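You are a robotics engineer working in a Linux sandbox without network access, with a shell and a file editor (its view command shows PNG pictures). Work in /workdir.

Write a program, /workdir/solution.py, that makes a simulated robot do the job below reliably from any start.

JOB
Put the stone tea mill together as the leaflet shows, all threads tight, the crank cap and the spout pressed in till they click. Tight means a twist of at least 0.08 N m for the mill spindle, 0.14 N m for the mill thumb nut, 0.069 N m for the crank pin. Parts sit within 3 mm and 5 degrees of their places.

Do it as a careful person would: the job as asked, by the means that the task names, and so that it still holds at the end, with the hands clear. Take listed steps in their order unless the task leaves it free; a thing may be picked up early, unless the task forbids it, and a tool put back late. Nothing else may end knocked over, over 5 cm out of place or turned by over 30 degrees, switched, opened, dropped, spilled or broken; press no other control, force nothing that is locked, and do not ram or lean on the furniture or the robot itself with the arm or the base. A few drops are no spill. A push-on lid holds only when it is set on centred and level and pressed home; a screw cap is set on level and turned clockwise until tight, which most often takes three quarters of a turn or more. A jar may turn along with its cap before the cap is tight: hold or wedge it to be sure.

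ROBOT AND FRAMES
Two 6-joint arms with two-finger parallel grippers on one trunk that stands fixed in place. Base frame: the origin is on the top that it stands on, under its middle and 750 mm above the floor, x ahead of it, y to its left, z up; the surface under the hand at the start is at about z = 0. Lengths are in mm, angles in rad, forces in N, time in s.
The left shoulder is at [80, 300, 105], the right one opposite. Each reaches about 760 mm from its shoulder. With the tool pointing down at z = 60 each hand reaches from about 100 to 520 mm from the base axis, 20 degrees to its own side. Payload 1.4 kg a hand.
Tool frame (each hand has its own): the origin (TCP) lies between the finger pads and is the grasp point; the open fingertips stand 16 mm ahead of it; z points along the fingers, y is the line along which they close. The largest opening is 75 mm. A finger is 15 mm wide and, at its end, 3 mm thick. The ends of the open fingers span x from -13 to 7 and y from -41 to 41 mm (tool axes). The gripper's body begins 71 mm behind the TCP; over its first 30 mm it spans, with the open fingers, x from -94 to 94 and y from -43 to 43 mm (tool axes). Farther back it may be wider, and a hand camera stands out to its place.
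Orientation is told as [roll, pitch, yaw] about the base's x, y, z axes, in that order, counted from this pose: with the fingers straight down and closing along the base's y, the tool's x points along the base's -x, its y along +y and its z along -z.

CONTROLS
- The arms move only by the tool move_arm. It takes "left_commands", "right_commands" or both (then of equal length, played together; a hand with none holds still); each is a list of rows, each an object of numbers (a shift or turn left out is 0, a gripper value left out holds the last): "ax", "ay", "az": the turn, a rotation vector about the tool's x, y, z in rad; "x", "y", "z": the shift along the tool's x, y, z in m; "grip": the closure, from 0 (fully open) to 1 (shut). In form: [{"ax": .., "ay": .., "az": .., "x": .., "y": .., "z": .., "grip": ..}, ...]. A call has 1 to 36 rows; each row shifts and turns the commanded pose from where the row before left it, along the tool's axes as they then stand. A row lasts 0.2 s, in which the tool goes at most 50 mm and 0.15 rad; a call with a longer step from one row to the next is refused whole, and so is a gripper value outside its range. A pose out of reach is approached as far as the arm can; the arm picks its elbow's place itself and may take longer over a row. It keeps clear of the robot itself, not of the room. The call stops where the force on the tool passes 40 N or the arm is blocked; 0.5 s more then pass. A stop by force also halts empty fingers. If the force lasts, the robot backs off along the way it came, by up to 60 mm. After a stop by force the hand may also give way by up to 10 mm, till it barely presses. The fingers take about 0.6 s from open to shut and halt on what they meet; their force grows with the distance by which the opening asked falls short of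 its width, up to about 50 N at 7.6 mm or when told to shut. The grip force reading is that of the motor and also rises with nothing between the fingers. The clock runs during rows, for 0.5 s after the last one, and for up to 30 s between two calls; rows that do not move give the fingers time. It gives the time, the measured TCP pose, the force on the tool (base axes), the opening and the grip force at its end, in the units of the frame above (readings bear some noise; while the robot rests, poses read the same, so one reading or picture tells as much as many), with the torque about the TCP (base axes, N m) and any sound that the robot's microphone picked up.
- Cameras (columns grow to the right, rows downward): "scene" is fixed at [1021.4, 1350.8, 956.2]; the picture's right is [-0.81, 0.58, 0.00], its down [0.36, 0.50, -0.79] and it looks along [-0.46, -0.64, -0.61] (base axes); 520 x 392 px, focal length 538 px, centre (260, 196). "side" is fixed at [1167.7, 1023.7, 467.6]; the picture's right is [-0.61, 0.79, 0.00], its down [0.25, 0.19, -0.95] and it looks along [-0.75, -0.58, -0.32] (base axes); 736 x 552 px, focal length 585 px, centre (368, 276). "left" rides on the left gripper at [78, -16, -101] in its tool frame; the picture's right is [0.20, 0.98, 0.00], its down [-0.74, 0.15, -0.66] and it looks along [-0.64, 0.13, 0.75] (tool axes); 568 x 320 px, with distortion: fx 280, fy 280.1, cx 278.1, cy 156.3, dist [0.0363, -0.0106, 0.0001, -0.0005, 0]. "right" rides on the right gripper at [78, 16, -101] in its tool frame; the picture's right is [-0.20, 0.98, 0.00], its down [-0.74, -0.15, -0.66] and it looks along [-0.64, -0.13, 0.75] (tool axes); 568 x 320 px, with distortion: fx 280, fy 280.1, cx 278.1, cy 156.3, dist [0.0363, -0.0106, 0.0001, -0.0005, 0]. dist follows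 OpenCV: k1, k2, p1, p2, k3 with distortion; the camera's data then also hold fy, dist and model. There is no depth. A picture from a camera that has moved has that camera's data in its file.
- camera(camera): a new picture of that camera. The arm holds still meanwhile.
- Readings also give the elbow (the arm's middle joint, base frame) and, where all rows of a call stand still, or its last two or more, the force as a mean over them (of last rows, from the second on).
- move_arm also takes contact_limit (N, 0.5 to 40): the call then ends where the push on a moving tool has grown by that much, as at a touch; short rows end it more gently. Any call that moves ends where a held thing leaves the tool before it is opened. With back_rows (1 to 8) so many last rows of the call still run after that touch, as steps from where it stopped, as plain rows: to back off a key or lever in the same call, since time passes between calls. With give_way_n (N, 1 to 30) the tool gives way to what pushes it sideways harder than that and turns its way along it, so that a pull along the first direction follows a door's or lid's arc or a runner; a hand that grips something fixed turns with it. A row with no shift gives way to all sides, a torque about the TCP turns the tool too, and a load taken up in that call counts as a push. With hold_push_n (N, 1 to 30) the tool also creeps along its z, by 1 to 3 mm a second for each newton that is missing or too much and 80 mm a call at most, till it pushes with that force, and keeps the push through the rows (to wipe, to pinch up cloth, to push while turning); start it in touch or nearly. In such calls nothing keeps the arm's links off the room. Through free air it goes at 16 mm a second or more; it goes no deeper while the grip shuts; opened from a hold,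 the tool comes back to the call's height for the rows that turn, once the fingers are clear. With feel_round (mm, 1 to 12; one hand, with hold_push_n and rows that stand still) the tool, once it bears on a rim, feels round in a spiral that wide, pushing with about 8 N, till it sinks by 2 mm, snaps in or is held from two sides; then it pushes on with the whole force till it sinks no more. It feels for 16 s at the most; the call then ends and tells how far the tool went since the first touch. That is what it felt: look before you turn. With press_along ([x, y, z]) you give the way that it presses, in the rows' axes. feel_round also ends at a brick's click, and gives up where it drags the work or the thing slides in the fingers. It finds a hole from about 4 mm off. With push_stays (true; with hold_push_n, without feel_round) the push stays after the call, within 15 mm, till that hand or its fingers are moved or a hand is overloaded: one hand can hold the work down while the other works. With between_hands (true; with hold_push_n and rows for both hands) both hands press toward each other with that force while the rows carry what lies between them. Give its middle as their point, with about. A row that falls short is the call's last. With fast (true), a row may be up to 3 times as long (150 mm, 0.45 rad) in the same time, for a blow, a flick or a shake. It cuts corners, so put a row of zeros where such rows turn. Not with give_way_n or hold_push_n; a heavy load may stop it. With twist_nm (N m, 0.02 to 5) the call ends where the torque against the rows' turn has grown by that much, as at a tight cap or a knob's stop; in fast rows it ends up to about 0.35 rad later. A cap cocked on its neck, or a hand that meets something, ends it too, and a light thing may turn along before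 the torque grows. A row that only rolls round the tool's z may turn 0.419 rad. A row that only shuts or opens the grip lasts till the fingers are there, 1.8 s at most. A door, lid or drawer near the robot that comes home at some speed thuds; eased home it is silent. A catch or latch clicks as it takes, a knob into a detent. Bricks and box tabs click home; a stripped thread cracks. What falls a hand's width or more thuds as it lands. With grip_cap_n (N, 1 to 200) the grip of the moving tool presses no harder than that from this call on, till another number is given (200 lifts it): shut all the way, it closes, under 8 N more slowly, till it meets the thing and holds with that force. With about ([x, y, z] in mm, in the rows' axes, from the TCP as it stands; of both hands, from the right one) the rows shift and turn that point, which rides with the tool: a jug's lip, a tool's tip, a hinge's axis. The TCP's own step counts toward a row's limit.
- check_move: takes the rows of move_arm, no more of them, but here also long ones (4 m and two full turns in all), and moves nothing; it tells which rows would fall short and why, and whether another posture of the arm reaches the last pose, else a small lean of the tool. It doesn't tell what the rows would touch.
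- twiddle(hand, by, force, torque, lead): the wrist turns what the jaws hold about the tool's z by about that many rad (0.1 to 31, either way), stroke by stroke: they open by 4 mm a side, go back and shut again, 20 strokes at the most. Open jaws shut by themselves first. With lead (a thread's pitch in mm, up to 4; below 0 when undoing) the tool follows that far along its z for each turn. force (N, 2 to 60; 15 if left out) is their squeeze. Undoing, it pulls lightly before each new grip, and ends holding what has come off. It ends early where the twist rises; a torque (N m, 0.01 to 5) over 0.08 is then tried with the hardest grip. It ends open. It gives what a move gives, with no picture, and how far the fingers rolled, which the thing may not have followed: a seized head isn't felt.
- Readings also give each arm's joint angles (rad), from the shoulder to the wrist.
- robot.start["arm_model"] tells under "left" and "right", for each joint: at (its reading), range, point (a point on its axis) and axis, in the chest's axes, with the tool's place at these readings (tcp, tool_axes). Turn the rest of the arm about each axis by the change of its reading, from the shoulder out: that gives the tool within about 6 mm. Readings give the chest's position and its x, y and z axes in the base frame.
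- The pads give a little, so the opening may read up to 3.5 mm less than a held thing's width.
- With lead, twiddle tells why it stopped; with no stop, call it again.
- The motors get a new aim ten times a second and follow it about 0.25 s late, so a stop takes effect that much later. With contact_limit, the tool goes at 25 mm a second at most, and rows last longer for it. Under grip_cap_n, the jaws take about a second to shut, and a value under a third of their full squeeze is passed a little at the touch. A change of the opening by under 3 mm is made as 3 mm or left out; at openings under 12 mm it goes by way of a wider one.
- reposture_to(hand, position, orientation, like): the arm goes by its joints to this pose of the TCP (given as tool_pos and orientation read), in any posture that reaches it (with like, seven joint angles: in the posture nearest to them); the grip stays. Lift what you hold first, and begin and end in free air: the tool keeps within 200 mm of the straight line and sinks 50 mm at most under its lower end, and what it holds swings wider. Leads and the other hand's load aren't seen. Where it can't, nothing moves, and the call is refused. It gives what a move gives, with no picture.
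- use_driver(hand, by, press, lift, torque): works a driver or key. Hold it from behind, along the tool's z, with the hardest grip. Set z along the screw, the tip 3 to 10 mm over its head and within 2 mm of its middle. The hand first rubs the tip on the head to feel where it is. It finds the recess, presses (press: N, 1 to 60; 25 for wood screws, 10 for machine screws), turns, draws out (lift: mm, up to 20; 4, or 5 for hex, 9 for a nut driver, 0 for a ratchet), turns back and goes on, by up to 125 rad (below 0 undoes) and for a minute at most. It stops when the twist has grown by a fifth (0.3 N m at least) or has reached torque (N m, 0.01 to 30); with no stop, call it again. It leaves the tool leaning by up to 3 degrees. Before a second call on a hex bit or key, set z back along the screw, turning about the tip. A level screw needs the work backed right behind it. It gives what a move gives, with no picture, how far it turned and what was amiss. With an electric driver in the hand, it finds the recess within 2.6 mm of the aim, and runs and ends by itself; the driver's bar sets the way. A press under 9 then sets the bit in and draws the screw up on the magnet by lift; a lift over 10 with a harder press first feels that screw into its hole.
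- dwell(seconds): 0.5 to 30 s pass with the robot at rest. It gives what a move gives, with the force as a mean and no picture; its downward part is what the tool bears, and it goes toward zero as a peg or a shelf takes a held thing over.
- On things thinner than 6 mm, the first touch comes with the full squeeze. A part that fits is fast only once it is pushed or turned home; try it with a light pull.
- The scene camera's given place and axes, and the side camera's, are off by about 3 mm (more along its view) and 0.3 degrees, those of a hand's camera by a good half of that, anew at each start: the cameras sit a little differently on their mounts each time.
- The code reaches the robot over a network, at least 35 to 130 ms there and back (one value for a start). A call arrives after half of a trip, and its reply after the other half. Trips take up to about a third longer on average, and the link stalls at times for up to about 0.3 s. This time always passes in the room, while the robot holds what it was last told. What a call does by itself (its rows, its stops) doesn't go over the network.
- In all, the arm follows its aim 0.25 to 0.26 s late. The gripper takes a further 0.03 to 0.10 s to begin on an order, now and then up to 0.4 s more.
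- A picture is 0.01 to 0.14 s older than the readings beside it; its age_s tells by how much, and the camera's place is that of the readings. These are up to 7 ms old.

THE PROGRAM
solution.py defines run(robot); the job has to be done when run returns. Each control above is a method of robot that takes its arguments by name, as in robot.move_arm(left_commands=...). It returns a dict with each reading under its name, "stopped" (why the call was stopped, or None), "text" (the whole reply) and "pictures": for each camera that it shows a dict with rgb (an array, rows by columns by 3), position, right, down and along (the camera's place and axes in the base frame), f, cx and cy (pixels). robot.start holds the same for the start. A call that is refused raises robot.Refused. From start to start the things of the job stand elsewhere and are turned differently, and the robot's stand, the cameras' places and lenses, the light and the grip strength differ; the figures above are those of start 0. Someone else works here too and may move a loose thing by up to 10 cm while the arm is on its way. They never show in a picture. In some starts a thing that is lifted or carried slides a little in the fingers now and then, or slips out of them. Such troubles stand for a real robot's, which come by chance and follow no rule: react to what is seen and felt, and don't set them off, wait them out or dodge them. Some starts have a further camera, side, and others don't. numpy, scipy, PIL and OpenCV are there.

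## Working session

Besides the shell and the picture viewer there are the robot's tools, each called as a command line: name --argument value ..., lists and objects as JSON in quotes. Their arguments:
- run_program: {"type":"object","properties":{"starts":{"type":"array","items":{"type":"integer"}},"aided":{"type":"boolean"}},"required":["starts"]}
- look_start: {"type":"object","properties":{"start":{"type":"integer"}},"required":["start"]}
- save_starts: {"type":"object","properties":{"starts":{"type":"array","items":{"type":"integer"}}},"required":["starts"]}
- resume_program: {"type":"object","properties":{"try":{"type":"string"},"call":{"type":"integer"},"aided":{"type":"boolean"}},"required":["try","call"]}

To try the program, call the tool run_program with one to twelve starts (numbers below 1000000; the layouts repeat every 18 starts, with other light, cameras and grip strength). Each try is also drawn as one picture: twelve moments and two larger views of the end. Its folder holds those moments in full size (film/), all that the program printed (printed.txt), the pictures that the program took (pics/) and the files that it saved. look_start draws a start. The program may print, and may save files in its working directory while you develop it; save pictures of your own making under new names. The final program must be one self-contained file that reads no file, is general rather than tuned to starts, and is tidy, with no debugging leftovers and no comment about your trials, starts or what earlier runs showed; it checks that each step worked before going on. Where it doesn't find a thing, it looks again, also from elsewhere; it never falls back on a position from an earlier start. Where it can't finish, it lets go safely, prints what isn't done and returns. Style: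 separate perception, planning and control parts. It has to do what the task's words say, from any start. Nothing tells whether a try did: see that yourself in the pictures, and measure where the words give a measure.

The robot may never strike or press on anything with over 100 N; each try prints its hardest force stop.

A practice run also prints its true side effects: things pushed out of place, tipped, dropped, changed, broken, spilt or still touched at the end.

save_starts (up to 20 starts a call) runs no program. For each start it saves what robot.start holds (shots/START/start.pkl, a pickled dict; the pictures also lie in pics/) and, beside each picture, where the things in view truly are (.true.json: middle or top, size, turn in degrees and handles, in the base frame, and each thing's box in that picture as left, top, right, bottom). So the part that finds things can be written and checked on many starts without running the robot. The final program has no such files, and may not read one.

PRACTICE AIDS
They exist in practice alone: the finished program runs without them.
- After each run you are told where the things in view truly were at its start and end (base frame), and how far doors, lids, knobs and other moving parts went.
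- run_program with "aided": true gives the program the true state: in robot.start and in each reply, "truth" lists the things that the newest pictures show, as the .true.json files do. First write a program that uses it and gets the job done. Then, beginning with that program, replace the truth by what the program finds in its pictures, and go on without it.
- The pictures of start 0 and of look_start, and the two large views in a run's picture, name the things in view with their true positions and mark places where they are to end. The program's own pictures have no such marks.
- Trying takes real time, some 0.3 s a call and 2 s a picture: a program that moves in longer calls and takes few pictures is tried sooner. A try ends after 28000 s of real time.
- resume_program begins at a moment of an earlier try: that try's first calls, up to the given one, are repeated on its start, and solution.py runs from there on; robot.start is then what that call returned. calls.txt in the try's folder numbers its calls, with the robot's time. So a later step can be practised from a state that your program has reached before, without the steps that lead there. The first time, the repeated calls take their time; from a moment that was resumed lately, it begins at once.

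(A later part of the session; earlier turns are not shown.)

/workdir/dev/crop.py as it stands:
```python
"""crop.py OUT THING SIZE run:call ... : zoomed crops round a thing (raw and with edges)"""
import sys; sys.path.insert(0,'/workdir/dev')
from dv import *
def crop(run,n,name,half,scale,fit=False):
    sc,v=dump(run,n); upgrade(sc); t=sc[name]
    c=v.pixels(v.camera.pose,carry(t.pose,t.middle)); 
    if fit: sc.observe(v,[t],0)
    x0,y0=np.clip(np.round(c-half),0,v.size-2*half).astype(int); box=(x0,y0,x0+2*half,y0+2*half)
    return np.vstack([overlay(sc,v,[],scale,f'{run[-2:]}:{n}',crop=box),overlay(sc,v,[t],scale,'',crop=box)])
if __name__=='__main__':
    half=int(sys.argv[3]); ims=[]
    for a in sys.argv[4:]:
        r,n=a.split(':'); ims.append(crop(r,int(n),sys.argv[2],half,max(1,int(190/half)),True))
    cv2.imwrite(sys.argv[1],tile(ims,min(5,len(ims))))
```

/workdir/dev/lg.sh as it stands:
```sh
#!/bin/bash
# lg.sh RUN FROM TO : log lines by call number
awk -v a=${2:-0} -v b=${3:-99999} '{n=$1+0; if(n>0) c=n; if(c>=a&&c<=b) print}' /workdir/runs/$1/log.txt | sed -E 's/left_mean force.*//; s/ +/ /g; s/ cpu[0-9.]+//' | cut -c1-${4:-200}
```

```bash
cd /workdir; dev/lg.sh 014_start45 545 600 210 | grep -v "  look\| look " | sed 's/stops so far.*//'
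```

```text
 545 916.1 l reach_for.go n3 p(391,377,52) lag(-0.2,-2.0,3.0) F(-2,-0,0) Tz0.01 g43.8/0 
 546 need cap=0.86 guesses 0 moved (-0.1,0.3,-0.0) 0.0deg
 547 917.4 l reach_for.go n2 p(398,383,34) lag(0.2,-2.4,3.0) F(-0,-1,0) Tz0.00 g43.8/0 
 548 918.2 l reach_for.go n1 p(401,385,28) lag(1.0,-1.9,2.3) F(2,-0,2) Tz-0.01 g43.8/0 
 549 919.2 l pick.close n1 p(401,385,28) lag(0.9,-2.2,2.1) F(0,-0,1) Tz0.04 g18.7/56 
 550 920.8 l pick.lift n5 p(399,385,39) lag(-1.4,-1.4,-3.4) F(0,-0,-0) Tz0.01 g18.7/56 
 551 921.7 l lift.go n2 p(401,385,59) lag(-1.9,-1.3,-3.3) F(0,1,0) Tz0.04 g18.7/56 
 552 need cap=0.78 guesses 3 moved (2.0,1.8,-1.8) 2.1deg
 554 926.6 l set_on.travel n18 p(310,448,234) lag(-1.4,-1.1,2.5) F(2,1,2) Tz0.02 g18.7/56 rel(-0.7,1.7,30.7)(0.2,0.1) 
 555 need cap=0.70 guesses 7 moved (0.3,0.1,-0.2) 0.3deg
 555 need base=0.93 guesses 0 moved (0.0,0.0,-0.0) 0.0deg
 555 need crank=0.88 guesses 0 moved (-0.0,0.0,-0.0) 0.0deg
 556 928.6 l line_up.go n1 p(313,450,214) lag(0.6,-0.2,-1.4) F(1,0,0) Tz0.02 g18.7/56 rel(0.6,-1.7,10.5)(0.4,-0.7) 
 557 929.3 l settle.slide n1 p(311,449,216) lag(-0.1,-0.2,-3.2) F(-0,-0,-1) Tz0.05 g18.7/56 rel(0.0,0.8,12.5)(0.4,-0.7) 
 558 need cap=0.86 guesses 0 moved (0.3,0.2,-0.2) 0.3deg
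 558 need crank=0.80 guesses 0 moved (-0.0,0.1,-0.0) 0.0deg
 559 930.6 l line_up.go n1 p(311,449,218) lag(-0.3,-0.2,-0.4) F(2,0,0) Tz0.00 g18.7/56 rel(0.3,0.4,14.1)(-0.2,0.1) 
 560 931.3 l settle.slide n1 p(311,449,215) lag(-0.1,-0.3,-0.8) F(0,1,0) Tz0.00 g18.7/56 rel(-0.1,-0.2,10.8)(-0.2,0.0) 
 561 932.7 l lower.slide n4 p(311,448,209) lag(-0.6,-0.6,4.2) F(2,2,3) Tz-0.01 g18.7/56 rel(-0.3,-0.0,5.3)(-0.6,0.8) 
 562 933.8 l set_on.push n2 p(310,448,209) lag(5.8,3.8,13.7) F(1,0,6) Tz-0.01 g18.7/56 rel(0.0,0.4,4.8)(-0.7,0.7) 
 563 934.8 l set_on.push n2 p(310,448,208) lag(12.7,7.2,22.3) F(0,1,8) Tz-0.02 g18.7/56 rel(-1.0,0.7,4.1)(-0.4,0.7) 
 564 935.7 l set_on.push n2 p(310,447,207) lag(19.6,11.4,30.3) F(0,-1,12) Tz0.04 g18.7/56 rel(-1.3,1.3,3.5)(-0.2,0.4) 
 565 936.7 l set_on.push n2 p(308,446,207) lag(26.0,15.0,37.4) F(0,-1,16) Tz-0.02 g18.7/56 rel(-2.2,2.5,2.7)(0.1,0.2) 
 566 937.7 l set_on.push n2 p(309,446,204) lag(33.8,19.1,41.4) F(-1,-1,20) Tz0.03 g18.7/56 rel(-2.8,2.4,-0.5)(0.3,-0.3) 
 567 938.6 l set_on.push n2 p(308,446,201) lag(40.3,23.6,45.4) F(1,0,23) Tz0.01 g18.7/56 rel(-2.9,3.6,-3.0)(0.6,-0.8) 
 568 939.6 l set_on.push n2 p(304,444,193) lag(43.8,25.6,43.1) F(-1,1,24) Tz-0.01 g18.5/56 rel(-5.7,8.2,-11.0)(1.7,-3.0) 
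 569 940.5 l set_on.push n2 p(303,444,192) lag(49.4,30.3,47.5) F(1,-1,26) Tz0.02 g18.5/56 rel(-4.9,9.1,-11.9)(1.8,-3.0) 
 570 941.5 l set_on.push n2 p(303,443,192) lag(56.2,33.2,51.9) F(1,0,32) Tz-0.02 g18.5/56 rel(-5.9,9.0,-12.1)(1.8,-3.2) 
 571 942.5 l set_on.push n2 p(303,444,192) lag(62.2,37.9,55.7) F(3,1,33) Tz0.01 g18.5/56 rel(-5.1,9.5,-12.6)(1.9,-3.3) 
 572 943.5 l set_on.push n2 p(303,443,191) lag(69.0,41.0,58.7) F(1,0,36) Tz0.02 g18.5/56 rel(-6.1,9.4,-13.3)(2.0,-3.5) 
 573 944.7 l set_on.push n2 p(311,449,198) lag(83.9,50.5,69.6) F(1,-0,4) Tz0.03 g18.5/56 rel(0.0,-0.1,-5.6)(0.3,-0.6) stopped in row 2 (left hand): the force on the tool passed its limit at 41 N (the readings a
 574 945.5 l set_on.push n1 p(309,447,198) lag(-1.9,-1.5,-0.7) F(-0,-1,4) Tz-0.01 g18.5/57 rel(-1.4,1.9,-6.3)(0.5,-1.0) 
 575 946.5 l let_go.open n1 p(306,445,195) lag(-5.2,-4.2,-3.8) F(0,-0,1) Tz-0.01 g33.4/0 
 576 947.8 l let_go.go n4 p(290,436,237) lag(-6.4,-4.1,-8.8) F(-2,-1,-2) Tz0.01 g33.4/0 
 577 need crank=0.79 guesses 0 moved (0.0,0.1,-0.0) 2.6deg
 577 need cap=0.72 guesses 1 moved (0.5,1.6,4.9) 0.6deg
 579 951.4 l press.travel n7 p(297,440,244) lag(-6.8,-3.1,-10.9) F(1,0,0) Tz0.01 g0.0/37 
 580 need crank=0.78 guesses 0 moved (0.0,0.0,-0.0) 0.1deg
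 580 need cap=0.66 guesses 1 moved (0.1,0.2,0.0) 0.5deg
 581 952.9 l press.go n2 p(314,450,226) lag(-7.5,-2.9,-11.9) F(1,0,1) Tz-0.03 g0.0/38 
 582 953.6 l settle.slide n1 p(314,450,226) lag(-7.7,-3.3,-11.1) F(-1,0,-1) Tz-0.08 g0.0/38 
 583 954.8 l press.go n3 p(314,450,213) lag(-8.3,-3.1,-11.0) F(2,1,1) Tz0.01 g0.0/38 heard: thud | 
 584 956.0 l press.push n3 p(305,446,203) lag(-8.9,-3.1,-7.6) F(1,0,2) Tz0.00 g0.0/38 
 585 956.9 l press.push n2 p(298,441,193) lag(-8.7,-3.5,-6.3) F(1,1,2) Tz0.00 g0.0/38 
 586 957.9 l press.push n2 p(292,436,183) lag(-8.4,-4.4,-7.1) F(1,1,2) Tz-0.03 g0.0/38 
 587 959.0 l press.push n2 p(285,432,174) lag(-10.0,-5.2,-7.3) F(-2,-1,-2) Tz-0.02 g0.0/38 
 588 959.9 l press.push n2 p(280,429,167) lag(-9.7,-5.3,-6.5) F(-2,-1,-0) Tz0.03 g0.0/38 
 589 960.9 l press.push n2 p(276,427,160) lag(-10.4,-4.5,-6.3) F(-0,-2,-1) Tz-0.04 g0.0/37 
 590 961.6 l press.push n1 p(272,425,154) lag(-10.5,-4.8,-5.9) F(1,-0,0) Tz-0.05 g0.0/37 
 591 962.4 l press.push n1 p(269,423,148) lag(-11.0,-5.3,-5.4) F(0,-0,1) Tz0.00 g0.0/38 
 592 963.2 l press.push n1 p(266,422,142) lag(-11.7,-5.2,-5.5) F(-0,0,0) Tz0.00 g0.0/38 
 593 963.9 l press.push n1 p(266,421,139) lag(-10.5,-4.8,-2.4) F(-0,-0,3) Tz-0.05 g0.0/38 
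 594 964.7 l press.push n1 p(266,421,139) lag(-9.1,-4.8,2.6) F(-2,-0,6) Tz-0.02 g0.0/38 
 595 965.5 l press.push n1 p(266,420,138) lag(-7.3,-4.2,7.8) F(-2,-2,10) Tz-0.05 g0.0/38 
 596 968.0 l press.push n10 p(276,427,189) lag(-8.5,-4.1,-11.1) F(-0,-0,-2) Tz0.01 g0.0/38 
 597 969.0 l press.slide n2 p(275,427,211) lag(-9.0,-4.9,-9.7) F(-1,-1,-0) Tz0.01 g0.0/38 
 598 970.0 l press.go n2 p(270,424,240) lag(-6.4,-2.9,-9.0) F(-0,-1,-2) Tz0.04 g0.0/38 
 599 need crank=0.90 guesses 0 moved (0.0,0.0,-0.0) 0.1deg
 599 need cap=0.38 guesses 1 moved (0.0,0.0,0.0) 0.0deg
 DOUBT crank cap
TROUBLE crank cap | the crank cap isn't where it was | call 599 in press.look
SAVED t599 call 599 t 970.0
```

```bash
cd /workdir; for s in 36 38 39 40 41 42 43 44 47; do echo "-- $s"; awk '/===== 6/{f=1} /===== 7/{f=0} f' runs/014_start$s/log.txt | grep -E "lower.slide|push|need cap|pick.close|TROUBLE" | sed -E 's/left_mean force.*//; s/stops so far.*//; s/ +/ /g; s/ p\(.*\) F/ F/; s/ Tz[-0-9.]+//; s/ n[0-9]+ / /; s/^ [0-9]+ [0-9.]+ . //; s/guesses/g/; s/ moved//' | cut -c1-100 | awk '{printf "%s; ",$0} END{print ""}' | sed 's/set_on.push//g; s/need cap//g'; done
```

```text
-- 36
 600 =0.82 g 0 (-0.2,0.2,-0.0) 0.0deg;  602 =0.77 g 0 (-0.2,0.2,-0.0) 0.0deg; pick.close F(0,1,0) g18.9/50 ;  610 =0.54 g 7 (0.1,-0.6,0.1) 0.2deg;  613 =0.72 g 7 (-0.2,0.0,0.1) 5.1deg;  617 =0.56 g 7 (-0.1,0.0,0.0) 0.2deg; lower.slide F(-1,-0,6) g18.9/50 rel(0.2,-0.6,7.5)(-0.2,0.7) ;  F(2,1,6) g18.9/50 rel(-0.8,1.3,0.8)(0.3,-0.3) ;  F(-0,-0,9) g18.9/50 rel(-1.2,1.3,-0.1)(0.5,-0.4) ;  F(-1,0,12) g18.9/50 rel(-2.4,1.5,-0.7)(0.6,-0.6) ;  F(0,-0,14) g18.9/50 rel(-2.2,2.5,-4.3)(1.0,-1.4) heard: snap;  F(-1,0,0) g18.9/50 rel(-0.7,1.4,-0.3)(0.2,-0.4) ;  627 =0.61 g 1 (0.1,0.3,0.1) 1.0deg; 
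-- 38
 598 =0.83 g 0 (0.1,0.7,0.0) 0.0deg;  600 =0.81 g 0 (-0.2,0.0,-0.0) 0.1deg; pick.close F(0,0,0) g18.7/50 ;  606 =0.58 g 7 (-0.5,0.6,-0.2) 0.4deg;  609 =0.65 g 7 (0.3,0.5,-0.7) 2.7deg;  612 =0.70 g 7 (0.1,0.1,-0.2) 0.5deg; lower.slide F(2,2,5) g18.7/50 rel(-1.1,-0.5,5.6)(0.9,-0.2) ;  F(0,2,5) g18.7/50 rel(0.0,-0.3,0.1)(0.6,0.3) ;  F(-1,-1,6) g18.7/50 rel(-0.0,-1.0,-0.8)(0.4,0.4) ;  F(1,1,10) g18.7/50 rel(0.5,-1.5,-2.1)(0.2,0.7) ;  F(2,2,15) g18.7/50 rel(0.4,-2.2,-3.8)(-0.3,1.0) heard: snap;  F(0,0,-1) g18.7/50 rel(-0.3,-0.1,-0.4)(0.4,0.7) ;  624 =0.72 g 1 (-0.3,-0.2,0.6) 0.9deg; 
-- 39
 525 =0.88 g 0 (0.3,-0.0,-0.0) 0.0deg;  527 =0.77 g 0 (-0.1,0.1,-0.0) 0.0deg; pick.close F(1,0,1) g18.9/58 ;  533 =0.55 g 7 (0.0,0.2,-0.4) 0.3deg;  536 =0.77 g 3 (2.9,1.0,-0.5) 4.9deg;  539 =0.70 g 7 (1.5,0.7,-2.0) 2.2deg; lower.slide F(0,1,4) g18.9/58 rel(1.3,-0.2,4.9)(-0.5,0.5) ;  F(0,0,6) g18.9/58 rel(0.9,0.1,4.4)(-0.4,0.5) ;  F(0,0,10) g18.9/58 rel(0.1,0.6,3.7)(-0.1,0.4) ;  F(1,-1,13) g18.9/58 rel(-0.4,1.9,2.9)(0.0,0.2) ;  F(-0,1,16) g18.9/58 rel(-0.8,2.6,0.6)(0.3,-0.4) ;  F(-0,0,18) g18.9/58 rel(-1.4,3.0,-0.9)(0.3,-0.8) ;  F(1,0,23) g18.9/58 rel(-1.4,3.8,-2.4)(0.5,-1.1) ;  F(-0,1,25) g18.9/59 rel(-1.5,4.2,-2.9)(0.5,-1.3) ;  F(1,1,29) g18.9/58 rel(-2.4,4.6,-3.4)(0.4,-1.4) ;  F(1,-0,32) g18.9/58 rel(-2.0,5.1,-3.9)(0.5,-1.5) ;  F(-0,2,34) g18.9/58 rel(-2.3,4.7,-4.0)(0.5,-1.5) stopped: out of reach left hand out of ;  F(0,1,34) g18.9/58 rel(-2.4,4.7,-4.0)(0.5,-1.5) ; TROUBLE crank cap | the left arm stopped: out of reach | call 554 in bring.set_on.line_up.go; TROUBLE crank cap | the left arm has no clear way | call 560 in bring.set_on.travel; TROUBLE crank cap | the left arm has no clear way | call 566 in bring.set_on.travel; TROUBLE crank cap | the left arm stopped in row 4 (left hand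): the force on the tool passed its limi;  574 =0.57 g 7 (-1.9,-1.7,1.7) 22.1deg;  581 =0.58 g 1 (-1.1,-2.4,-0.2) 0.0deg;  583 =0.67 g 1 (0.8,0.5,-0.5) 0.0deg; pick.close F(-1,0,0) g18.9/58 ;  589 =0.69 g 7 (0.6,0.6,-0.1) 0.5deg;  592 =0.76 g 0 (0.5,0.1,-0.2) 0.2deg;  595 =0.75 g 7 (0.2,0.1,-0.0) 0.1deg; lower.slide F(1,-1,4) g18.9/57 rel(1.2,-2.5,3.2)(-0.3,1.0) ;  F(0,-0,2) g18.9/58 rel(1.0,-1.6,-1.0)(-0.1,0.1) ;  F(2,1,6) g18.9/58 rel(-0.2,-0.5,-3.2)(0.3,-0.5) ;  F(3,1,10) g18.9/58 rel(-0.2,1.2,-4.9)(0.5,-0.9) ;  F(1,1,12) g18.9/58 rel(-0.7,1.7,-6.8)(0.5,-1.5) heard: snap | ;  F(1,2,0) g18.9/58 rel(-0.2,-1.2,-0.5)(-0.0,-0.1) ;  606 =0.82 g 0 (-0.6,-0.7,0.2) 0.5deg; 
-- 40
 549 =0.87 g 0 (0.1,0.1,0.0) 0.0deg;  551 =0.83 g 0 (0.0,0.1,0.0) 0.0deg; pick.close F(-0,-2,1) g18.1/55 ;  557 =0.79 g 0 (-0.2,0.6,-0.7) 0.3deg;  560 =0.80 g 0 (0.2,0.1,-0.0) 0.1deg;  563 =0.88 g 0 (0.1,0.2,-0.3) 0.1deg; lower.slide F(-0,0,2) g18.1/55 rel(0.1,-0.4,0.4)(-0.2,0.3) ;  F(0,0,4) g18.1/55 rel(0.4,-0.1,-0.4)(-0.1,0.2) ;  F(-1,-0,6) g18.1/55 rel(-0.5,-0.3,-0.6)(-0.2,0.1) ;  F(0,0,11) g18.1/55 rel(-0.8,0.1,-1.2)(-0.0,-0.1) ;  F(-0,-0,15) g18.1/55 rel(-0.9,0.9,-1.8)(0.2,-0.3) ;  F(0,-0,17) g18.1/55 rel(-0.9,1.9,-3.0)(0.5,-0.6) ;  F(0,-1,21) g18.1/55 rel(-1.6,2.9,-7.0)(1.0,-1.3) ;  F(0,-0,23) g18.1/55 rel(-1.9,2.7,-8.3)(1.1,-1.4) heard: snap;  F(2,1,1) g18.1/54 rel(0.2,-0.4,-1.1)(-0.3,-0.1) ;  576 =0.81 g 0 (0.7,1.0,-0.4) 1.1deg; 
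-- 41
 557 =0.87 g 0 (-0.0,0.2,0.0) 0.0deg;  559 =0.79 g 0 (0.0,-0.0,-0.0) 0.0deg; pick.close F(1,0,0) g18.2/58 ;  565 =0.53 g 7 (2.9,1.6,-1.1) 11.6deg;  568 =0.70 g 7 (0.0,-0.6,0.2) 9.3deg;  575 =0.81 g 0 (0.3,-0.6,-0.0) 0.0deg;  577 =0.86 g 0 (-0.1,0.1,-0.0) 0.0deg; pick.close F(-1,-0,1) g18.2/58 ;  584 =0.70 g 7 (-0.4,0.1,-0.2) 0.4deg;  587 =0.67 g 7 (0.2,-0.0,-0.8) 4.8deg;  590 =0.70 g 7 (-0.4,-0.3,0.4) 0.6deg; lower.slide F(1,-1,-0) g18.2/57 rel(0.2,-1.2,2.9)(-0.0,0.2) ;  F(-1,1,2) g18.2/58 rel(-0.5,-1.2,0.1)(0.1,-0.3) ;  F(-0,-0,9) g18.2/58 rel(-0.5,-0.5,-0.8)(0.2,-0.3) ;  F(0,-0,11) g18.2/58 rel(-0.9,0.3,-1.9)(0.5,-0.5) ;  F(0,1,15) g18.2/57 rel(-2.3,1.1,-3.1)(0.9,-1.0) ;  F(0,1,17) g18.2/58 rel(-2.5,0.8,-5.7)(1.2,-1.5) ;  F(1,1,19) g18.2/58 rel(-3.0,2.3,-8.2)(1.5,-1.8) ;  F(0,1,23) g18.2/58 rel(-4.0,1.9,-9.0)(1.6,-1.9) ;  F(2,2,25) g18.2/58 rel(-3.5,2.8,-9.9)(1.8,-2.1) heard: snap;  F(2,2,-0) g18.2/58 rel(-0.6,-0.5,-1.2)(0.4,-0.6) ;  607 =0.62 g 1 (-0.7,0.6,0.5) 0.9deg; 
-- 42
 524 =0.86 g 0 (0.0,0.0,0.0) 0.0deg;  526 =0.75 g 1 (-0.3,-0.0,-0.0) 0.0deg; pick.close F(1,1,1) g18.4/55 ;  532 =0.59 g 7 (-0.3,-1.1,-0.6) 0.3deg;  535 =0.79 g 3 (2.6,1.9,-1.2) 2.7deg;  537 =0.91 g 0 (0.4,0.3,-0.4) 0.0deg; lower.slide F(0,0,3) g18.4/55 rel(0.3,0.1,5.1)(-0.2,0.3) ;  F(-0,-1,5) g18.4/56 rel(0.7,0.9,4.6)(-0.3,0.3) ;  F(-0,-1,10) g18.4/56 rel(0.5,1.1,4.1)(-0.2,0.2) ;  F(-1,-2,12) g18.4/55 rel(-0.9,2.4,3.1)(0.2,-0.1) ;  F(0,-1,16) g18.4/55 rel(-1.3,3.4,2.3)(0.3,-0.3) ;  F(0,-0,21) g18.4/55 rel(-2.1,3.9,-1.4)(0.5,-0.8) ;  F(-1,-1,21) g18.4/55 rel(-2.4,3.8,-3.1)(0.8,-1.3) ;  F(0,0,26) g18.4/55 rel(-1.5,4.5,-3.4)(0.8,-1.4) ;  F(-1,-0,28) g18.4/55 rel(-1.8,5.4,-4.5)(0.8,-1.5) ;  F(0,0,31) g18.7/54 rel(-2.6,7.9,-7.6)(1.3,-2.4) ;  F(2,1,35) g18.4/55 rel(-4.6,9.6,-11.9)(1.9,-3.5) ;  F(0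,0,37) g18.4/55 rel(-4.4,10.4,-12.5)(2.1,-3.8) ;  F(-1,-1,6) g18.4/55 rel(0.3,0.9,-3.1)(0.5,-0.6) stopped in row 1 (left hand): the force ;  F(1,-1,4) g18.4/55 rel(0.3,1.2,-3.0)(0.4,-0.6) ;  556 =0.57 g 1 (-0.9,-0.0,3.1) 1.0deg;  559 =0.51 g 1 (-0.3,0.1,0.1) 0.5deg; press.push F(-1,-1,4) g0.0/39 ; press.push F(0,-0,9) g0.0/38 ; press.push F(0,0,12) g0.0/39 ; press.push F(1,-1,17) g0.0/39 ; press.push F(0,0,18) g0.0/38 ; press.push F(2,-0,21) g0.0/39 heard: snap | ; press.push F(1,0,2) g0.0/39 ;  572 =0.75 g 1 (0.6,-2.4,0.3) 4.0deg; 
-- 43
 525 =0.83 g 0 (0.2,0.0,-0.0) 0.0deg;  527 =0.83 g 0 (0.1,-0.3,-0.1) 0.0deg; pick.close F(1,-0,1) g18.2/51 ;  533 =0.62 g 7 (-1.6,-1.0,0.6) 10.9deg;  536 =0.67 g 7 (-0.1,0.0,0.0) 0.2deg;  538 =0.64 g 7 (-0.0,0.0,0.0) 0.3deg; lower.slide F(-2,-1,5) g18.2/51 rel(0.4,1.3,9.0)(0.2,-1.8) ;  F(-3,1,7) g18.2/51 rel(0.1,1.6,6.3)(0.4,-1.7) ;  F(-1,-1,10) g18.2/51 rel(-0.2,1.2,5.5)(0.5,-1.3) ;  F(-3,0,14) g18.2/51 rel(-0.3,-0.7,4.1)(0.7,-0.9) ;  F(-1,0,18) g18.2/50 rel(0.6,-2.6,1.9)(0.5,-0.4) ;  F(-2,1,22) g18.2/51 rel(0.4,-4.1,0.5)(0.4,-0.0) ;  F(2,0,21) g18.4/51 rel(0.0,-8.8,-8.3)(0.2,2.7) ;  F(2,2,26) g18.4/51 rel(0.2,-9.1,-9.1)(0.1,2.9) ;  F(2,1,28) g18.4/51 rel(0.6,-9.6,-9.8)(0.1,3.1) ;  F(2,2,33) g18.4/51 rel(0.3,-10.1,-9.9)(0.0,3.2) ;  F(3,1,36) g18.4/51 rel(-0.3,-10.4,-10.7)(-0.2,3.3) ;  F(-1,1,3) g18.4/51 rel(-1.1,3.5,0.9)(0.1,-0.9) stopped in row 2 (right hand): the force ;  F(1,-0,2) g18.4/51 rel(-1.1,3.2,0.9)(0.1,-0.8) ;  555 =0.69 g 1 (-0.7,-0.5,-0.7) 1.4deg;  558 =0.62 g 1 (-1.1,-0.0,0.1) 1.0deg; press.push F(-1,-0,6) g0.0/35 ; press.push F(-0,-0,11) g0.0/35 ; press.push F(-0,1,14) g0.0/35 ; press.push F(0,1,16) g0.0/36 heard: snap | ; press.push F(-3,1,2) g0.0/36 ;  568 =0.70 g 1 (-0.8,0.6,-0.9) 2.7deg; 
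-- 44
 528 =0.78 g 0 (0.2,0.3,0.0) 0.0deg;  530 =0.77 g 0 (-0.1,0.1,0.0) 0.1deg; pick.close F(-0,1,-0) g18.9/53 ;  537 =0.80 g 0 (0.4,0.6,0.3) 0.4deg;  540 =0.60 g 7 (0.2,0.1,-0.2) 0.4deg;  543 =0.64 g 7 (0.4,0.5,-0.8) 2.2deg; lower.slide F(0,1,2) g18.9/54 rel(-1.2,0.6,0.7)(0.1,0.1) ;  F(0,0,5) g18.9/52 rel(-0.9,0.1,-0.1)(0.2,0.2) ;  F(1,1,10) g18.9/53 rel(-1.1,-0.8,-0.7)(0.2,0.4) ;  F(2,2,12) g18.9/53 rel(-1.8,-1.1,-1.6)(0.2,0.4) ;  F(-0,-0,13) g18.9/53 rel(-0.2,-0.5,-3.1)(-0.1,0.8) ;  F(-0,1,18) g18.9/53 rel(-0.1,-1.5,-4.3)(-0.2,1.1) heard: snap;  F(1,2,3) g18.9/53 rel(-0.7,-0.1,-0.6)(0.4,0.4) ;  554 =0.72 g 1 (-0.2,-0.1,0.2) 1.2deg; 
-- 47
 499 =0.82 g 0 (0.2,-0.0,-0.0) 0.0deg;  501 =0.83 g 0 (0.1,0.1,-0.0) 0.1deg; pick.close F(0,0,1) g19.0/57 ;  507 =0.68 g 7 (0.6,0.3,-0.1) 0.4deg;  510 =0.69 g 7 (0.6,-0.0,-0.6) 2.0deg;  513 =0.70 g 7 (0.3,-0.0,-0.2) 0.6deg; lower.slide F(1,0,3) g19.0/58 rel(-0.4,1.4,1.1)(0.2,0.0) ;  F(2,1,6) g19.0/57 rel(0.4,0.8,0.2)(0.1,-0.2) ;  F(-0,0,9) g19.0/57 rel(-0.1,1.0,-0.4)(0.1,-0.1) ;  F(1,-1,12) g19.0/57 rel(-0.8,0.8,-1.6)(0.4,0.2) ;  F(0,1,15) g19.0/57 rel(-0.9,-1.0,-3.3)(0.4,0.8) heard: snap;  F(2,-0,3) g19.0/56 rel(-1.6,0.9,-0.7)(0.5,0.1) ;  525 =0.73 g 1 (-0.4,-1.0,0.4) 1.1deg; 
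```

```bash
cd /workdir; for s in 36 39 40 41 42; do grep -h "plan swing" runs/014_start$s/log.txt | tr '\n' ' '; echo; done; awk '/===== 11/{f=1} f' runs/014_start40/log.txt | grep -v " look " | sed -E 's/left_mean force.*//; s/stops so far.*//; s/ +/ /g; s/ Tz[-0-9.]+//' | cut -c1-130 | head -70
```

```text
        plan swing 21 deg cpu1.6 
        plan swing 0 deg cpu1.7 
        plan swing 39 deg cpu1.3         plan swing 21 deg cpu1.3         plan swing 0 deg cpu1.9 
        plan swing 30 deg cpu1.5         plan swing 21 deg cpu1.6 
        plan swing 39 deg cpu1.4         plan swing 39 deg cpu1.4         plan swing 36 deg cpu0.9         plan swing 36 deg cpu1.4         plan swing 33 deg cpu1.4         plan swing 33 deg cpu1.7         plan swing 30 deg cpu1.1 
===== 11 bamboo spout
 plan swing 39 deg cpu1.3
 703 1074.9 l shove.travel n12 p(371,675,71) lag(-1.9,-0.4,0.4) F(-2,-2,-0) g1.9/0 
 704 need base=0.96 guesses 0 moved (0.2,-0.0,0.0) 0.1deg
 705 1076.2 l shove.go n2 p(375,681,46) lag(-1.1,-2.7,4.4) F(-2,-4,-2) g0.0/42 
 706 1077.6 l shove.go n4 p(376,684,22) lag(-0.1,-1.4,4.5) F(0,0,2) g0.0/42 
 707 1078.8 l swing.shove n3 p(370,684,18) lag(3.9,-1.1,0.2) F(3,2,1) g0.0/43 
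 708 need base=0.80 guesses 0 moved (-0.1,-0.0,0.0) 0.1deg
 709 1080.3 l swing.shove n3 p(364,683,17) lag(8.0,-1.7,-2.3) F(4,2,0) g0.0/42 
 710 need base=0.77 guesses 0 moved (0.0,-0.2,0.0) 0.1deg
 711 1081.7 l swing.shove n3 p(364,684,18) lag(17.5,-2.0,-4.4) F(4,2,-1) g0.0/42 
 712 need base=0.80 guesses 0 moved (0.1,0.1,0.0) 0.0deg
 713 1083.2 l swing.shove n3 p(363,683,19) lag(26.4,-3.1,-5.1) F(7,1,-2) g0.0/42 
 714 need base=0.81 guesses 0 moved (-0.2,0.0,0.0) 0.2deg
 715 1084.7 l swing.shove n3 p(362,683,20) lag(35.2,-4.1,-5.5) F(8,2,-2) g0.0/42 
 716 need base=0.82 guesses 0 moved (-0.1,-0.1,0.0) 0.2deg
 717 1086.2 l swing.shove n3 p(361,683,22) lag(44.2,-5.0,-5.0) F(10,0,-3) g0.0/42 
 718 need base=0.79 guesses 0 moved (-0.1,-0.2,0.0) 0.2deg
 719 1087.7 l swing.shove n3 p(359,684,24) lag(51.9,-4.9,-2.8) F(12,3,-4) g0.0/42 
 720 need base=0.90 guesses 0 moved (0.0,-0.1,0.0) 0.0deg
 721 1089.2 l swing.shove n3 p(352,687,27) lag(55.6,-2.3,1.2) F(12,1,-3) g0.0/42 
 722 need base=0.71 guesses 1 moved (-0.3,0.1,-0.0) 0.2deg
 723 1090.8 l swing.shove n3 p(347,692,30) lag(60.0,2.2,6.7) F(13,-2,-1) g0.0/42 
 724 need base=0.62 guesses 1 moved (-1.0,0.1,-0.0) 0.0deg
 725 1092.3 l swing.shove n3 p(343,694,34) lag(66.6,7.0,14.7) F(15,0,2) g0.0/42 
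 726 need base=0.62 guesses 1 moved (-1.1,0.2,-0.0) 0.0deg
 727 1093.9 l swing.shove n4 p(326,707,36) lag(60.5,22.9,22.9) F(15,5,6) g0.0/43 
 728 need base=0.51 guesses 1 moved (-2.4,0.4,0.0) 0.6deg
 729 1095.9 l swing.shove n5 p(313,720,42) lag(57.5,47.4,37.0) F(14,9,6) g0.0/42 
 730 need base=0.95 guesses 0 moved (9.7,-2.1,-0.0) 7.9deg
 731 1098.3 l swing.shove n7 p(302,728,50) lag(55.3,75.0,55.7) F(10,13,9) g0.0/42 
 732 need base=0.17 guesses 1 moved (0.0,0.0,0.0) 0.0deg
 DOUBT mill base
TROUBLE bamboo spout | the mill base isn't where it was | call 732 in swing.shove.look
SAVED t732 call 732 t 1098.3
 733 1099.7 l let_go.open n1 p(302,728,50) lag(55.3,75.1,55.9) F(12,12,9) g35.9/0 
 734 1101.1 l let_go.go n4 p(266,691,44) lag(31.5,65.8,9.5) F(7,12,-6) g35.9/0 
 736 1110.9 l look_out.travel n30 p(257,557,377) lag(-0.3,-0.3,0.1) F(0,1,3) g75.1/0 
 737 scan base!0.69(240,493) board!0.93(342,369) spout!0.90(443,542) cup!0.96(397,48) leaflet!0.98(-98,641) cup!0.97(387,-189) cpu
 plan swing 21 deg cpu1.3
 739 1121.6 l shove.travel n17 p(310,645,71) lag(-1.9,-0.5,0.6) F(-2,-3,-1) g15.5/0 
 740 need base=0.88 guesses 1 moved (-1.0,-0.2,0.1) 0.1deg
 741 1123.0 l shove.go n2 p(314,651,43) lag(0.2,-2.5,1.1) F(-2,-3,-1) g0.0/0 
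 742 1124.2 l shove.go n3 p(311,655,23) lag(0.2,-0.8,2.6) F(0,0,0) g0.0/0 
 743 1125.0 l settle.slide n1 p(311,654,21) lag(-0.5,-0.8,1.3) F(0,0,2) g0.0/0 
 744 1126.2 l swing.shove n3 p(303,652,18) lag(1.4,-1.1,-2.2) F(2,0,-0) g0.0/0 
 745 need base=0.69 guesses 1 moved (-0.1,0.0,0.0) 0.2deg
 746 1127.7 l swing.shove n3 p(302,652,18) lag(10.5,-0.3,-4.2) F(3,2,-1) g0.0/0 
 747 need base=0.71 guesses 1 moved (-0.2,0.0,-0.0) 0.1deg
 748 1129.2 l swing.shove n3 p(300,652,21) lag(19.1,0.6,-3.7) F(6,3,-2) g0.0/0 
 749 need base=0.80 guesses 0 moved (0.0,-0.0,0.0) 0.0deg
 750 1130.7 l swing.shove n3 p(300,652,22) lag(28.2,1.1,-3.4) F(7,1,-2) g0.0/0 
 751 need base=0.78 guesses 0 moved (0.0,-0.1,0.0) 0.1deg
 752 1132.2 l swing.shove n3 p(299,652,22) lag(37.5,1.5,-3.0) F(9,2,-1) g0.0/0 
 753 need base=0.81 guesses 0 moved (-0.1,-0.0,0.0) 0.1deg
 754 1133.7 l swing.shove n3 p(297,652,23) lag(45.5,1.9,-1.7) F(11,0,-4) g0.0/0 
 755 need base=0.83 guesses 1 moved (0.3,-1.0,-0.0) 0.3deg
 756 1135.2 l swing.shove n3 p(294,653,25) lag(52.3,3.3,1.0) F(11,0,-3) g0.0/0 
 757 need base=0.76 guesses 1 moved (-0.5,-0.5,0.0) 0.2deg
 758 1136.8 l swing.shove n3 p(292,654,26) lag(60.1,6.0,3.9) F(15,1,-2) g0.0/0 
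 759 need base=0.65 guesses 1 moved (-0.8,-0.3,-0.0) 0.2deg
 760 1138.5 l swing.shove n3 p(278,661,30) lag(56.8,15.2,9.9) F(14,4,1) g0.0/0 
 761 need base=0.75 guesses 1 moved (-0.5,-0.4,0.0) 0.2deg
 762 1140.1 l swing.shove n3 p(250,676,33) lag(38.2,34.5,17.4) F(7,5,2) g0.0/0 
 763 need base=0.94 guesses 0 moved (6.9,0.7,0.1) 6.0deg
 764 1142.1 l swing.shove n5 p(237,682,42) lag(31.5,58.2,31.5) F(6,11,6) g0.0/0 
 765 need base=0.26 guesses 1 moved (0.0,0.0,0.0) 0.0deg
 DOUBT mill base
TROUBLE bamboo spout | the mill base isn't where it was | call 765 in swing.shove.look
SAVED t765 call 765 t 1142.1
```

```bash
cd /workdir; cat > dev/st.sh <<'P'
#!/bin/bash
# st.sh RUN STEP [width]: log of the first visit to one step, no passive looks
awk -v k="===== $2 " 'index($0,k)==1&&!d{f=1;d=1;print;next} /^=====/{f=0} f' /workdir/runs/$1/log.txt | grep -v " look " | sed -E 's/left_mean force.*//; s/stops so far.*//; s/ +/ /g; s/ Tz[-0-9.]+//; s/ cpu[0-9.]+//; s/^ ([0-9]+) [0-9.]+ /\1 /' | cut -c1-${3:-140}
P
chmod +x dev/st.sh; dev/st.sh 014_start47 9 | tail -22; dev/st.sh 014_start47 10 | head; grep " look " runs/014_start47/log.txt | tail -4 | cut -c1-200; ls runs/014_start47/v | tail -3
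```

```text
613 r reach_for.go n1 p(157,-34,32) lag(-0.4,-2.3,1.6) F(-0,-0,1) g74.9/0 
614 r pick.close n1 p(157,-34,31) lag(-0.5,-2.3,0.4) F(0,-1,-0) g55.9/26 
615 r pick.lift n5 p(156,-35,43) lag(-1.3,-3.3,-3.9) F(0,-1,-1) g55.9/26 
616 r lift.go n2 p(156,-33,70) lag(-1.5,-2.3,-4.6) F(0,-1,-2) g55.9/26 
 617 need bowl=0.69 guesses 7 moved (-1.2,1.1,0.6) 1.0deg
620 r set_on.travel n37 p(314,-482,106) lag(3.0,0.3,-0.9) F(1,0,1) g55.9/26 rel(-0.6,2.9,63.0)(0.4,0.1) 
 621 need bowl=0.63 guesses 7 moved (0.1,-0.1,-0.0) 0.1deg
 621 need base=0.90 guesses 0 moved (-0.3,0.1,0.0) 0.1deg
622 r line_up.go n1 p(312,-482,102) lag(3.7,0.3,-1.6) F(2,-2,1) g55.9/26 rel(-1.0,0.5,59.1)(0.2,0.3) 
623 r line_up.go n3 p(311,-484,58) lag(4.1,-0.8,2.2) F(1,0,1) g55.9/25 rel(1.3,0.5,15.2)(-0.3,-0.5) 
624 r settle.slide n1 p(310,-484,53) lag(3.3,-1.3,1.4) F(1,-0,-1) g55.9/26 rel(0.5,-0.8,10.7)(-0.2,-0.4) 
 625 need bowl=0.67 guesses 7 moved (0.1,0.1,0.1) 0.0deg
626 r line_up.go n1 p(310,-482,50) lag(3.0,-0.9,0.7) F(-2,1,0) g55.9/26 rel(-0.9,-0.4,7.8)(-0.3,-0.1) 
627 r settle.slide n1 p(310,-482,49) lag(2.4,-0.1,-0.7) F(-2,0,1) g55.9/27 rel(-0.9,-0.7,6.3)(-0.1,0.1) 
628 r settle.slide n1 p(311,-483,49) lag(2.7,-0.0,-0.6) F(-2,1,-1) g55.9/26 rel(0.0,0.2,6.4)(-0.2,0.0) 
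629 r lower.slide n3 p(311,-483,43) lag(2.4,0.5,2.8) F(0,-1,2) g55.9/26 rel(-0.5,-0.0,0.8)(0.1,0.1) 
630 r lower.slide n1 p(311,-483,43) lag(2.4,0.5,7.3) F(0,1,6) g55.9/26 rel(-0.5,0.0,0.5)(0.0,-0.1) 
631 r let_go.open n1 p(311,-484,37) lag(2.7,-0.2,1.3) F(-0,1,1) g71.8/0 
632 r let_go.go n4 p(312,-481,82) lag(1.6,0.1,-3.5) F(-2,1,-1) g71.8/0 
 633 need bowl=0.92 guesses 0 moved (0.0,-1.0,0.2) 0.3deg
DONE powder bowl call 633 t 1020 in mill (124.0,-0.0,12.0) yaw 0
SAVED s9 call 633 t 1020.5
===== 10 powder sieve
TROUBLE powder sieve | no arm can bring the powder sieve to its place | call 633 in bring.transfer
SAVED t633 call 633 t 1020.5
634 r let_go.open n1 p(313,-481,82) lag(2.0,0.3,-3.3) F(0,0,-0) g71.8/0 
635 r let_go.go n4 p(315,-479,132) lag(2.0,-0.6,-3.4) F(-1,-0,-1) g71.8/0 
TROUBLE powder sieve | no arm can bring the powder sieve to its place | call 635 in bring.transfer
SAVED t635 call 635 t 1023.0
TROUBLE powder sieve | no arm can bring the powder sieve to its place | call 635 in bring.transfer
SAVED t635 call 635 t 1023.0
TROUBLE powder sieve | no arm can bring the powder sieve to its place | call 635 in bring.transfer
 617        look pick.look        cam(-0.1,0.2,-0.1) board=1.00 cup=1.00 
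 621        look set_on.look      cam(0.1,0.5,-0.1) stone=0.92 spout=0.83 
 625        look set_on.look      cam(0.1,0.5,0.1) base=0.75 spout=0.67 
 633        look bring.look       cam(0.1,-0.2,0.1) base=0.85 stone=0.90 spout=0.80 
0621.jpg
0625.jpg
0633.jpg
```

```bash
cd /workdir; dev/st.sh 014_start39 0 170 | head -24; python3 dev/crop.py tmp/a.png "mill spindle" 60 014_start39:34 014_start39:40 014_start39:43 014_start39:46
```

```text
===== 0 mill spindle
 plan transfer left cost 0.2 stop False
29 r park.travel n28 p(334,-399,329) lag(1.4,0.3,-0.7) F(1,1,2) g74.9/0 
31 l reach_for.travel n12 p(249,240,112) lag(-1.6,-1.1,0.3) F(1,1,0) g38.1/0 
 32 need spindle=0.87 guesses 0 moved (0.3,-0.0,0.0) 0.1deg
33 l reach_for.go n3 p(263,240,72) lag(-1.1,0.0,2.7) F(-0,-1,0) g38.1/0 
 34 need spindle=0.77 guesses 0 moved (0.0,0.0,0.0) 0.0deg
35 l reach_for.go n2 p(268,237,49) lag(-0.1,0.0,2.2) F(0,-0,1) g38.1/0 
36 l reach_for.go n1 p(268,238,44) lag(-0.2,0.4,1.7) F(0,-1,0) g38.1/0 
37 l pick.close n1 p(268,238,42) lag(-0.7,0.7,0.4) F(-0,-1,-0) g12.8/40 
38 l pick.lift n5 p(266,239,54) lag(-2.5,1.3,-3.9) F(0,1,-1) g12.8/40 
39 l lift.go n1 p(268,238,73) lag(-2.0,0.9,-3.1) F(1,1,-2) g14.1/0 
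 40 need spindle=0.57 guesses 7 moved (-1.5,1.0,-1.4) 1.3deg
42 l set_on.travel n17 p(271,456,172) lag(-0.6,0.6,8.0) F(0,0,7) g6.4/49 rel(1.3,0.1,38.2)(-0.6,0.4) 
 43 need spindle=0.64 guesses 7 moved (0.3,0.8,-1.4) 7.9deg
 43 need base=0.90 guesses 0 moved (-0.1,-0.6,-0.1) 0.1deg
44 l line_up.go n2 p(273,457,171) lag(-0.5,1.1,28.3) F(-3,-3,17) g6.4/49 rel(2.5,-1.8,35.7)(-3.0,3.3) 
45 l settle.slide n2 p(273,456,165) lag(0.8,2.1,42.9) F(-4,-2,28) g6.4/49 rel(1.7,-2.1,30.3)(-4.1,4.8) 
46 l settle.slide n2 p(272,455,164) lag(2.6,3.1,56.0) F(-7,-3,35) g6.4/49 rel(1.8,-2.6,28.9)(-5.3,6.1) 
47 l settle.slide n2 p(271,456,171) lag(4.3,5.0,76.5) F(-1,-2,5) g6.4/49 rel(2.8,-2.7,36.2)(-6.6,7.8) stopped in row 2 (left hand): the force on the tool passed its limit
TROUBLE mill spindle | the left arm stopped in row 2 (left hand): the force on the tool passed its limit at 45 N (the readings are fr | call 47 in bring.set_on.line_up.se
SAVED t47 call 47 t 101.7
48 l let_go.open n1 p(272,456,168) lag(0.3,0.3,-3.3) F(1,-0,1) g27.5/0 
49 l let_go.go n4 p(261,448,210) lag(1.2,0.7,-9.2) F(-1,-1,-2) g27.5/0 Traceback (most recent call last):
  File "/workdir/dev/crop.py", line 13, in <module>
    r,n=a.split(':'); ims.append(crop(r,int(n),sys.argv[2],half,max(1,int(190/half)),True))
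                                 ~~~~^^^^^^^^^^^^^^^^^^^^^^^^^^^^^^^^^^^^^^^^^^^^^^^^^^^^^
  File "/workdir/dev/crop.py", line 5, in crop
    sc,v=dump(run,n); upgrade(sc); t=sc[name]
         ~~~~^^^^^^^
  File "/workdir/dev/dv.py", line 56, in dump
    sc,cam,hand,rgb,focal,centre,lens=pickle.load(open(f'/workdir/runs/{run}/d/{n:04d}.pkl','rb'))
                                                  ~~~~^^^^^^^^^^^^^^^^^^^^^^^^^^^^^^^^^^^^^^^^^^^
FileNotFoundError: [Errno 2] No such file or directory: '/workdir/runs/014_start39/d/0046.pkl'
```

```bash
cd /workdir; python3 dev/crop.py tmp/a.png "mill spindle" 80 014_start39:34 014_start39:40 014_start39:43; dev/lg.sh 014_start39 49 64 200; grep -n "^39\b\|^ *39 " runs/014_start39/calls.txt | cut -c1-300
```

```text
 49 104.1 l let_go.go n4 p(261,448,210) lag(1.2,0.7,-9.2) F(-1,-1,-2) Tz0.00 g27.5/0 stops so far: 1, the hardest at 45 N
 51 108.4 l look_out.travel n13 p(267,454,273) lag(3.1,2.2,-11.0) F(0,0,0) Tz-0.03 g74.9/0 stops so far: 1, the hardest at 45 N
 52 scan base!0.95(274,456) board!0.91(338,273) stone!0.76(409,726) hopper!0.86(126,655) lid!0.98(162,811) bowl!0.89(465,156) sieve!0.98(311,123) spout!0.85(423,471) cup!0.92(390,-51) leaflet!0.95(-28
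 54 112.6 l look_out.travel n9 p(354,356,306) lag(2.4,4.0,-8.6) F(-1,1,-2) Tz0.07 g74.9/0 stops so far: 1, the hardest at 45 N
 55 look inspect.look cam(0.1,1.3,-0.4) base=0.93 board=0.00 stone=1.00 spout=0.74 
 55 need spindle=0.69 guesses 1 moved (0.0,-0.0,0.0) 0.0deg
 plan strokes left(35,-44,116)
 57 116.3 l reach_for.travel n12 p(239,428,193) lag(1.8,0.9,-5.6) F(0,1,2) Tz0.01 g33.0/0 stops so far: 1, the hardest at 45 N
 58 look reach_for.look cam(-0.4,-1.2,0.9) base=0.96 stone=0.84 crank=0.96 hopper=0.93 lid=0.80 spout=0.57 
 58 need spindle=0.81 guesses 0 moved (-0.1,0.4,-0.4) 0.1deg
 59 117.7 l reach_for.go n2 p(257,443,162) lag(1.4,-0.1,-5.4) F(-1,-0,2) Tz0.02 g33.0/0 stops so far: 1, the hardest at 45 N
 60 look reach_for.look cam(-0.5,-0.4,0.1) base=0.94 stone=0.78 crank=0.96 lid=0.81 
 60 need spindle=0.75 guesses 1 moved (0.2,0.2,-0.0) 0.0deg
 61 119.1 l reach_for.go n2 p(266,450,145) lag(0.2,-0.0,-5.9) F(-0,-1,0) Tz-0.02 g33.0/0 stops so far: 1, the hardest at 45 N
 62 119.9 l reach_for.go n1 p(269,452,139) lag(-0.5,-0.4,-6.3) F(0,-0,1) Tz-0.02 g33.0/0 stops so far: 1, the hardest at 45 N
39:39 91.7 s move_arm
```

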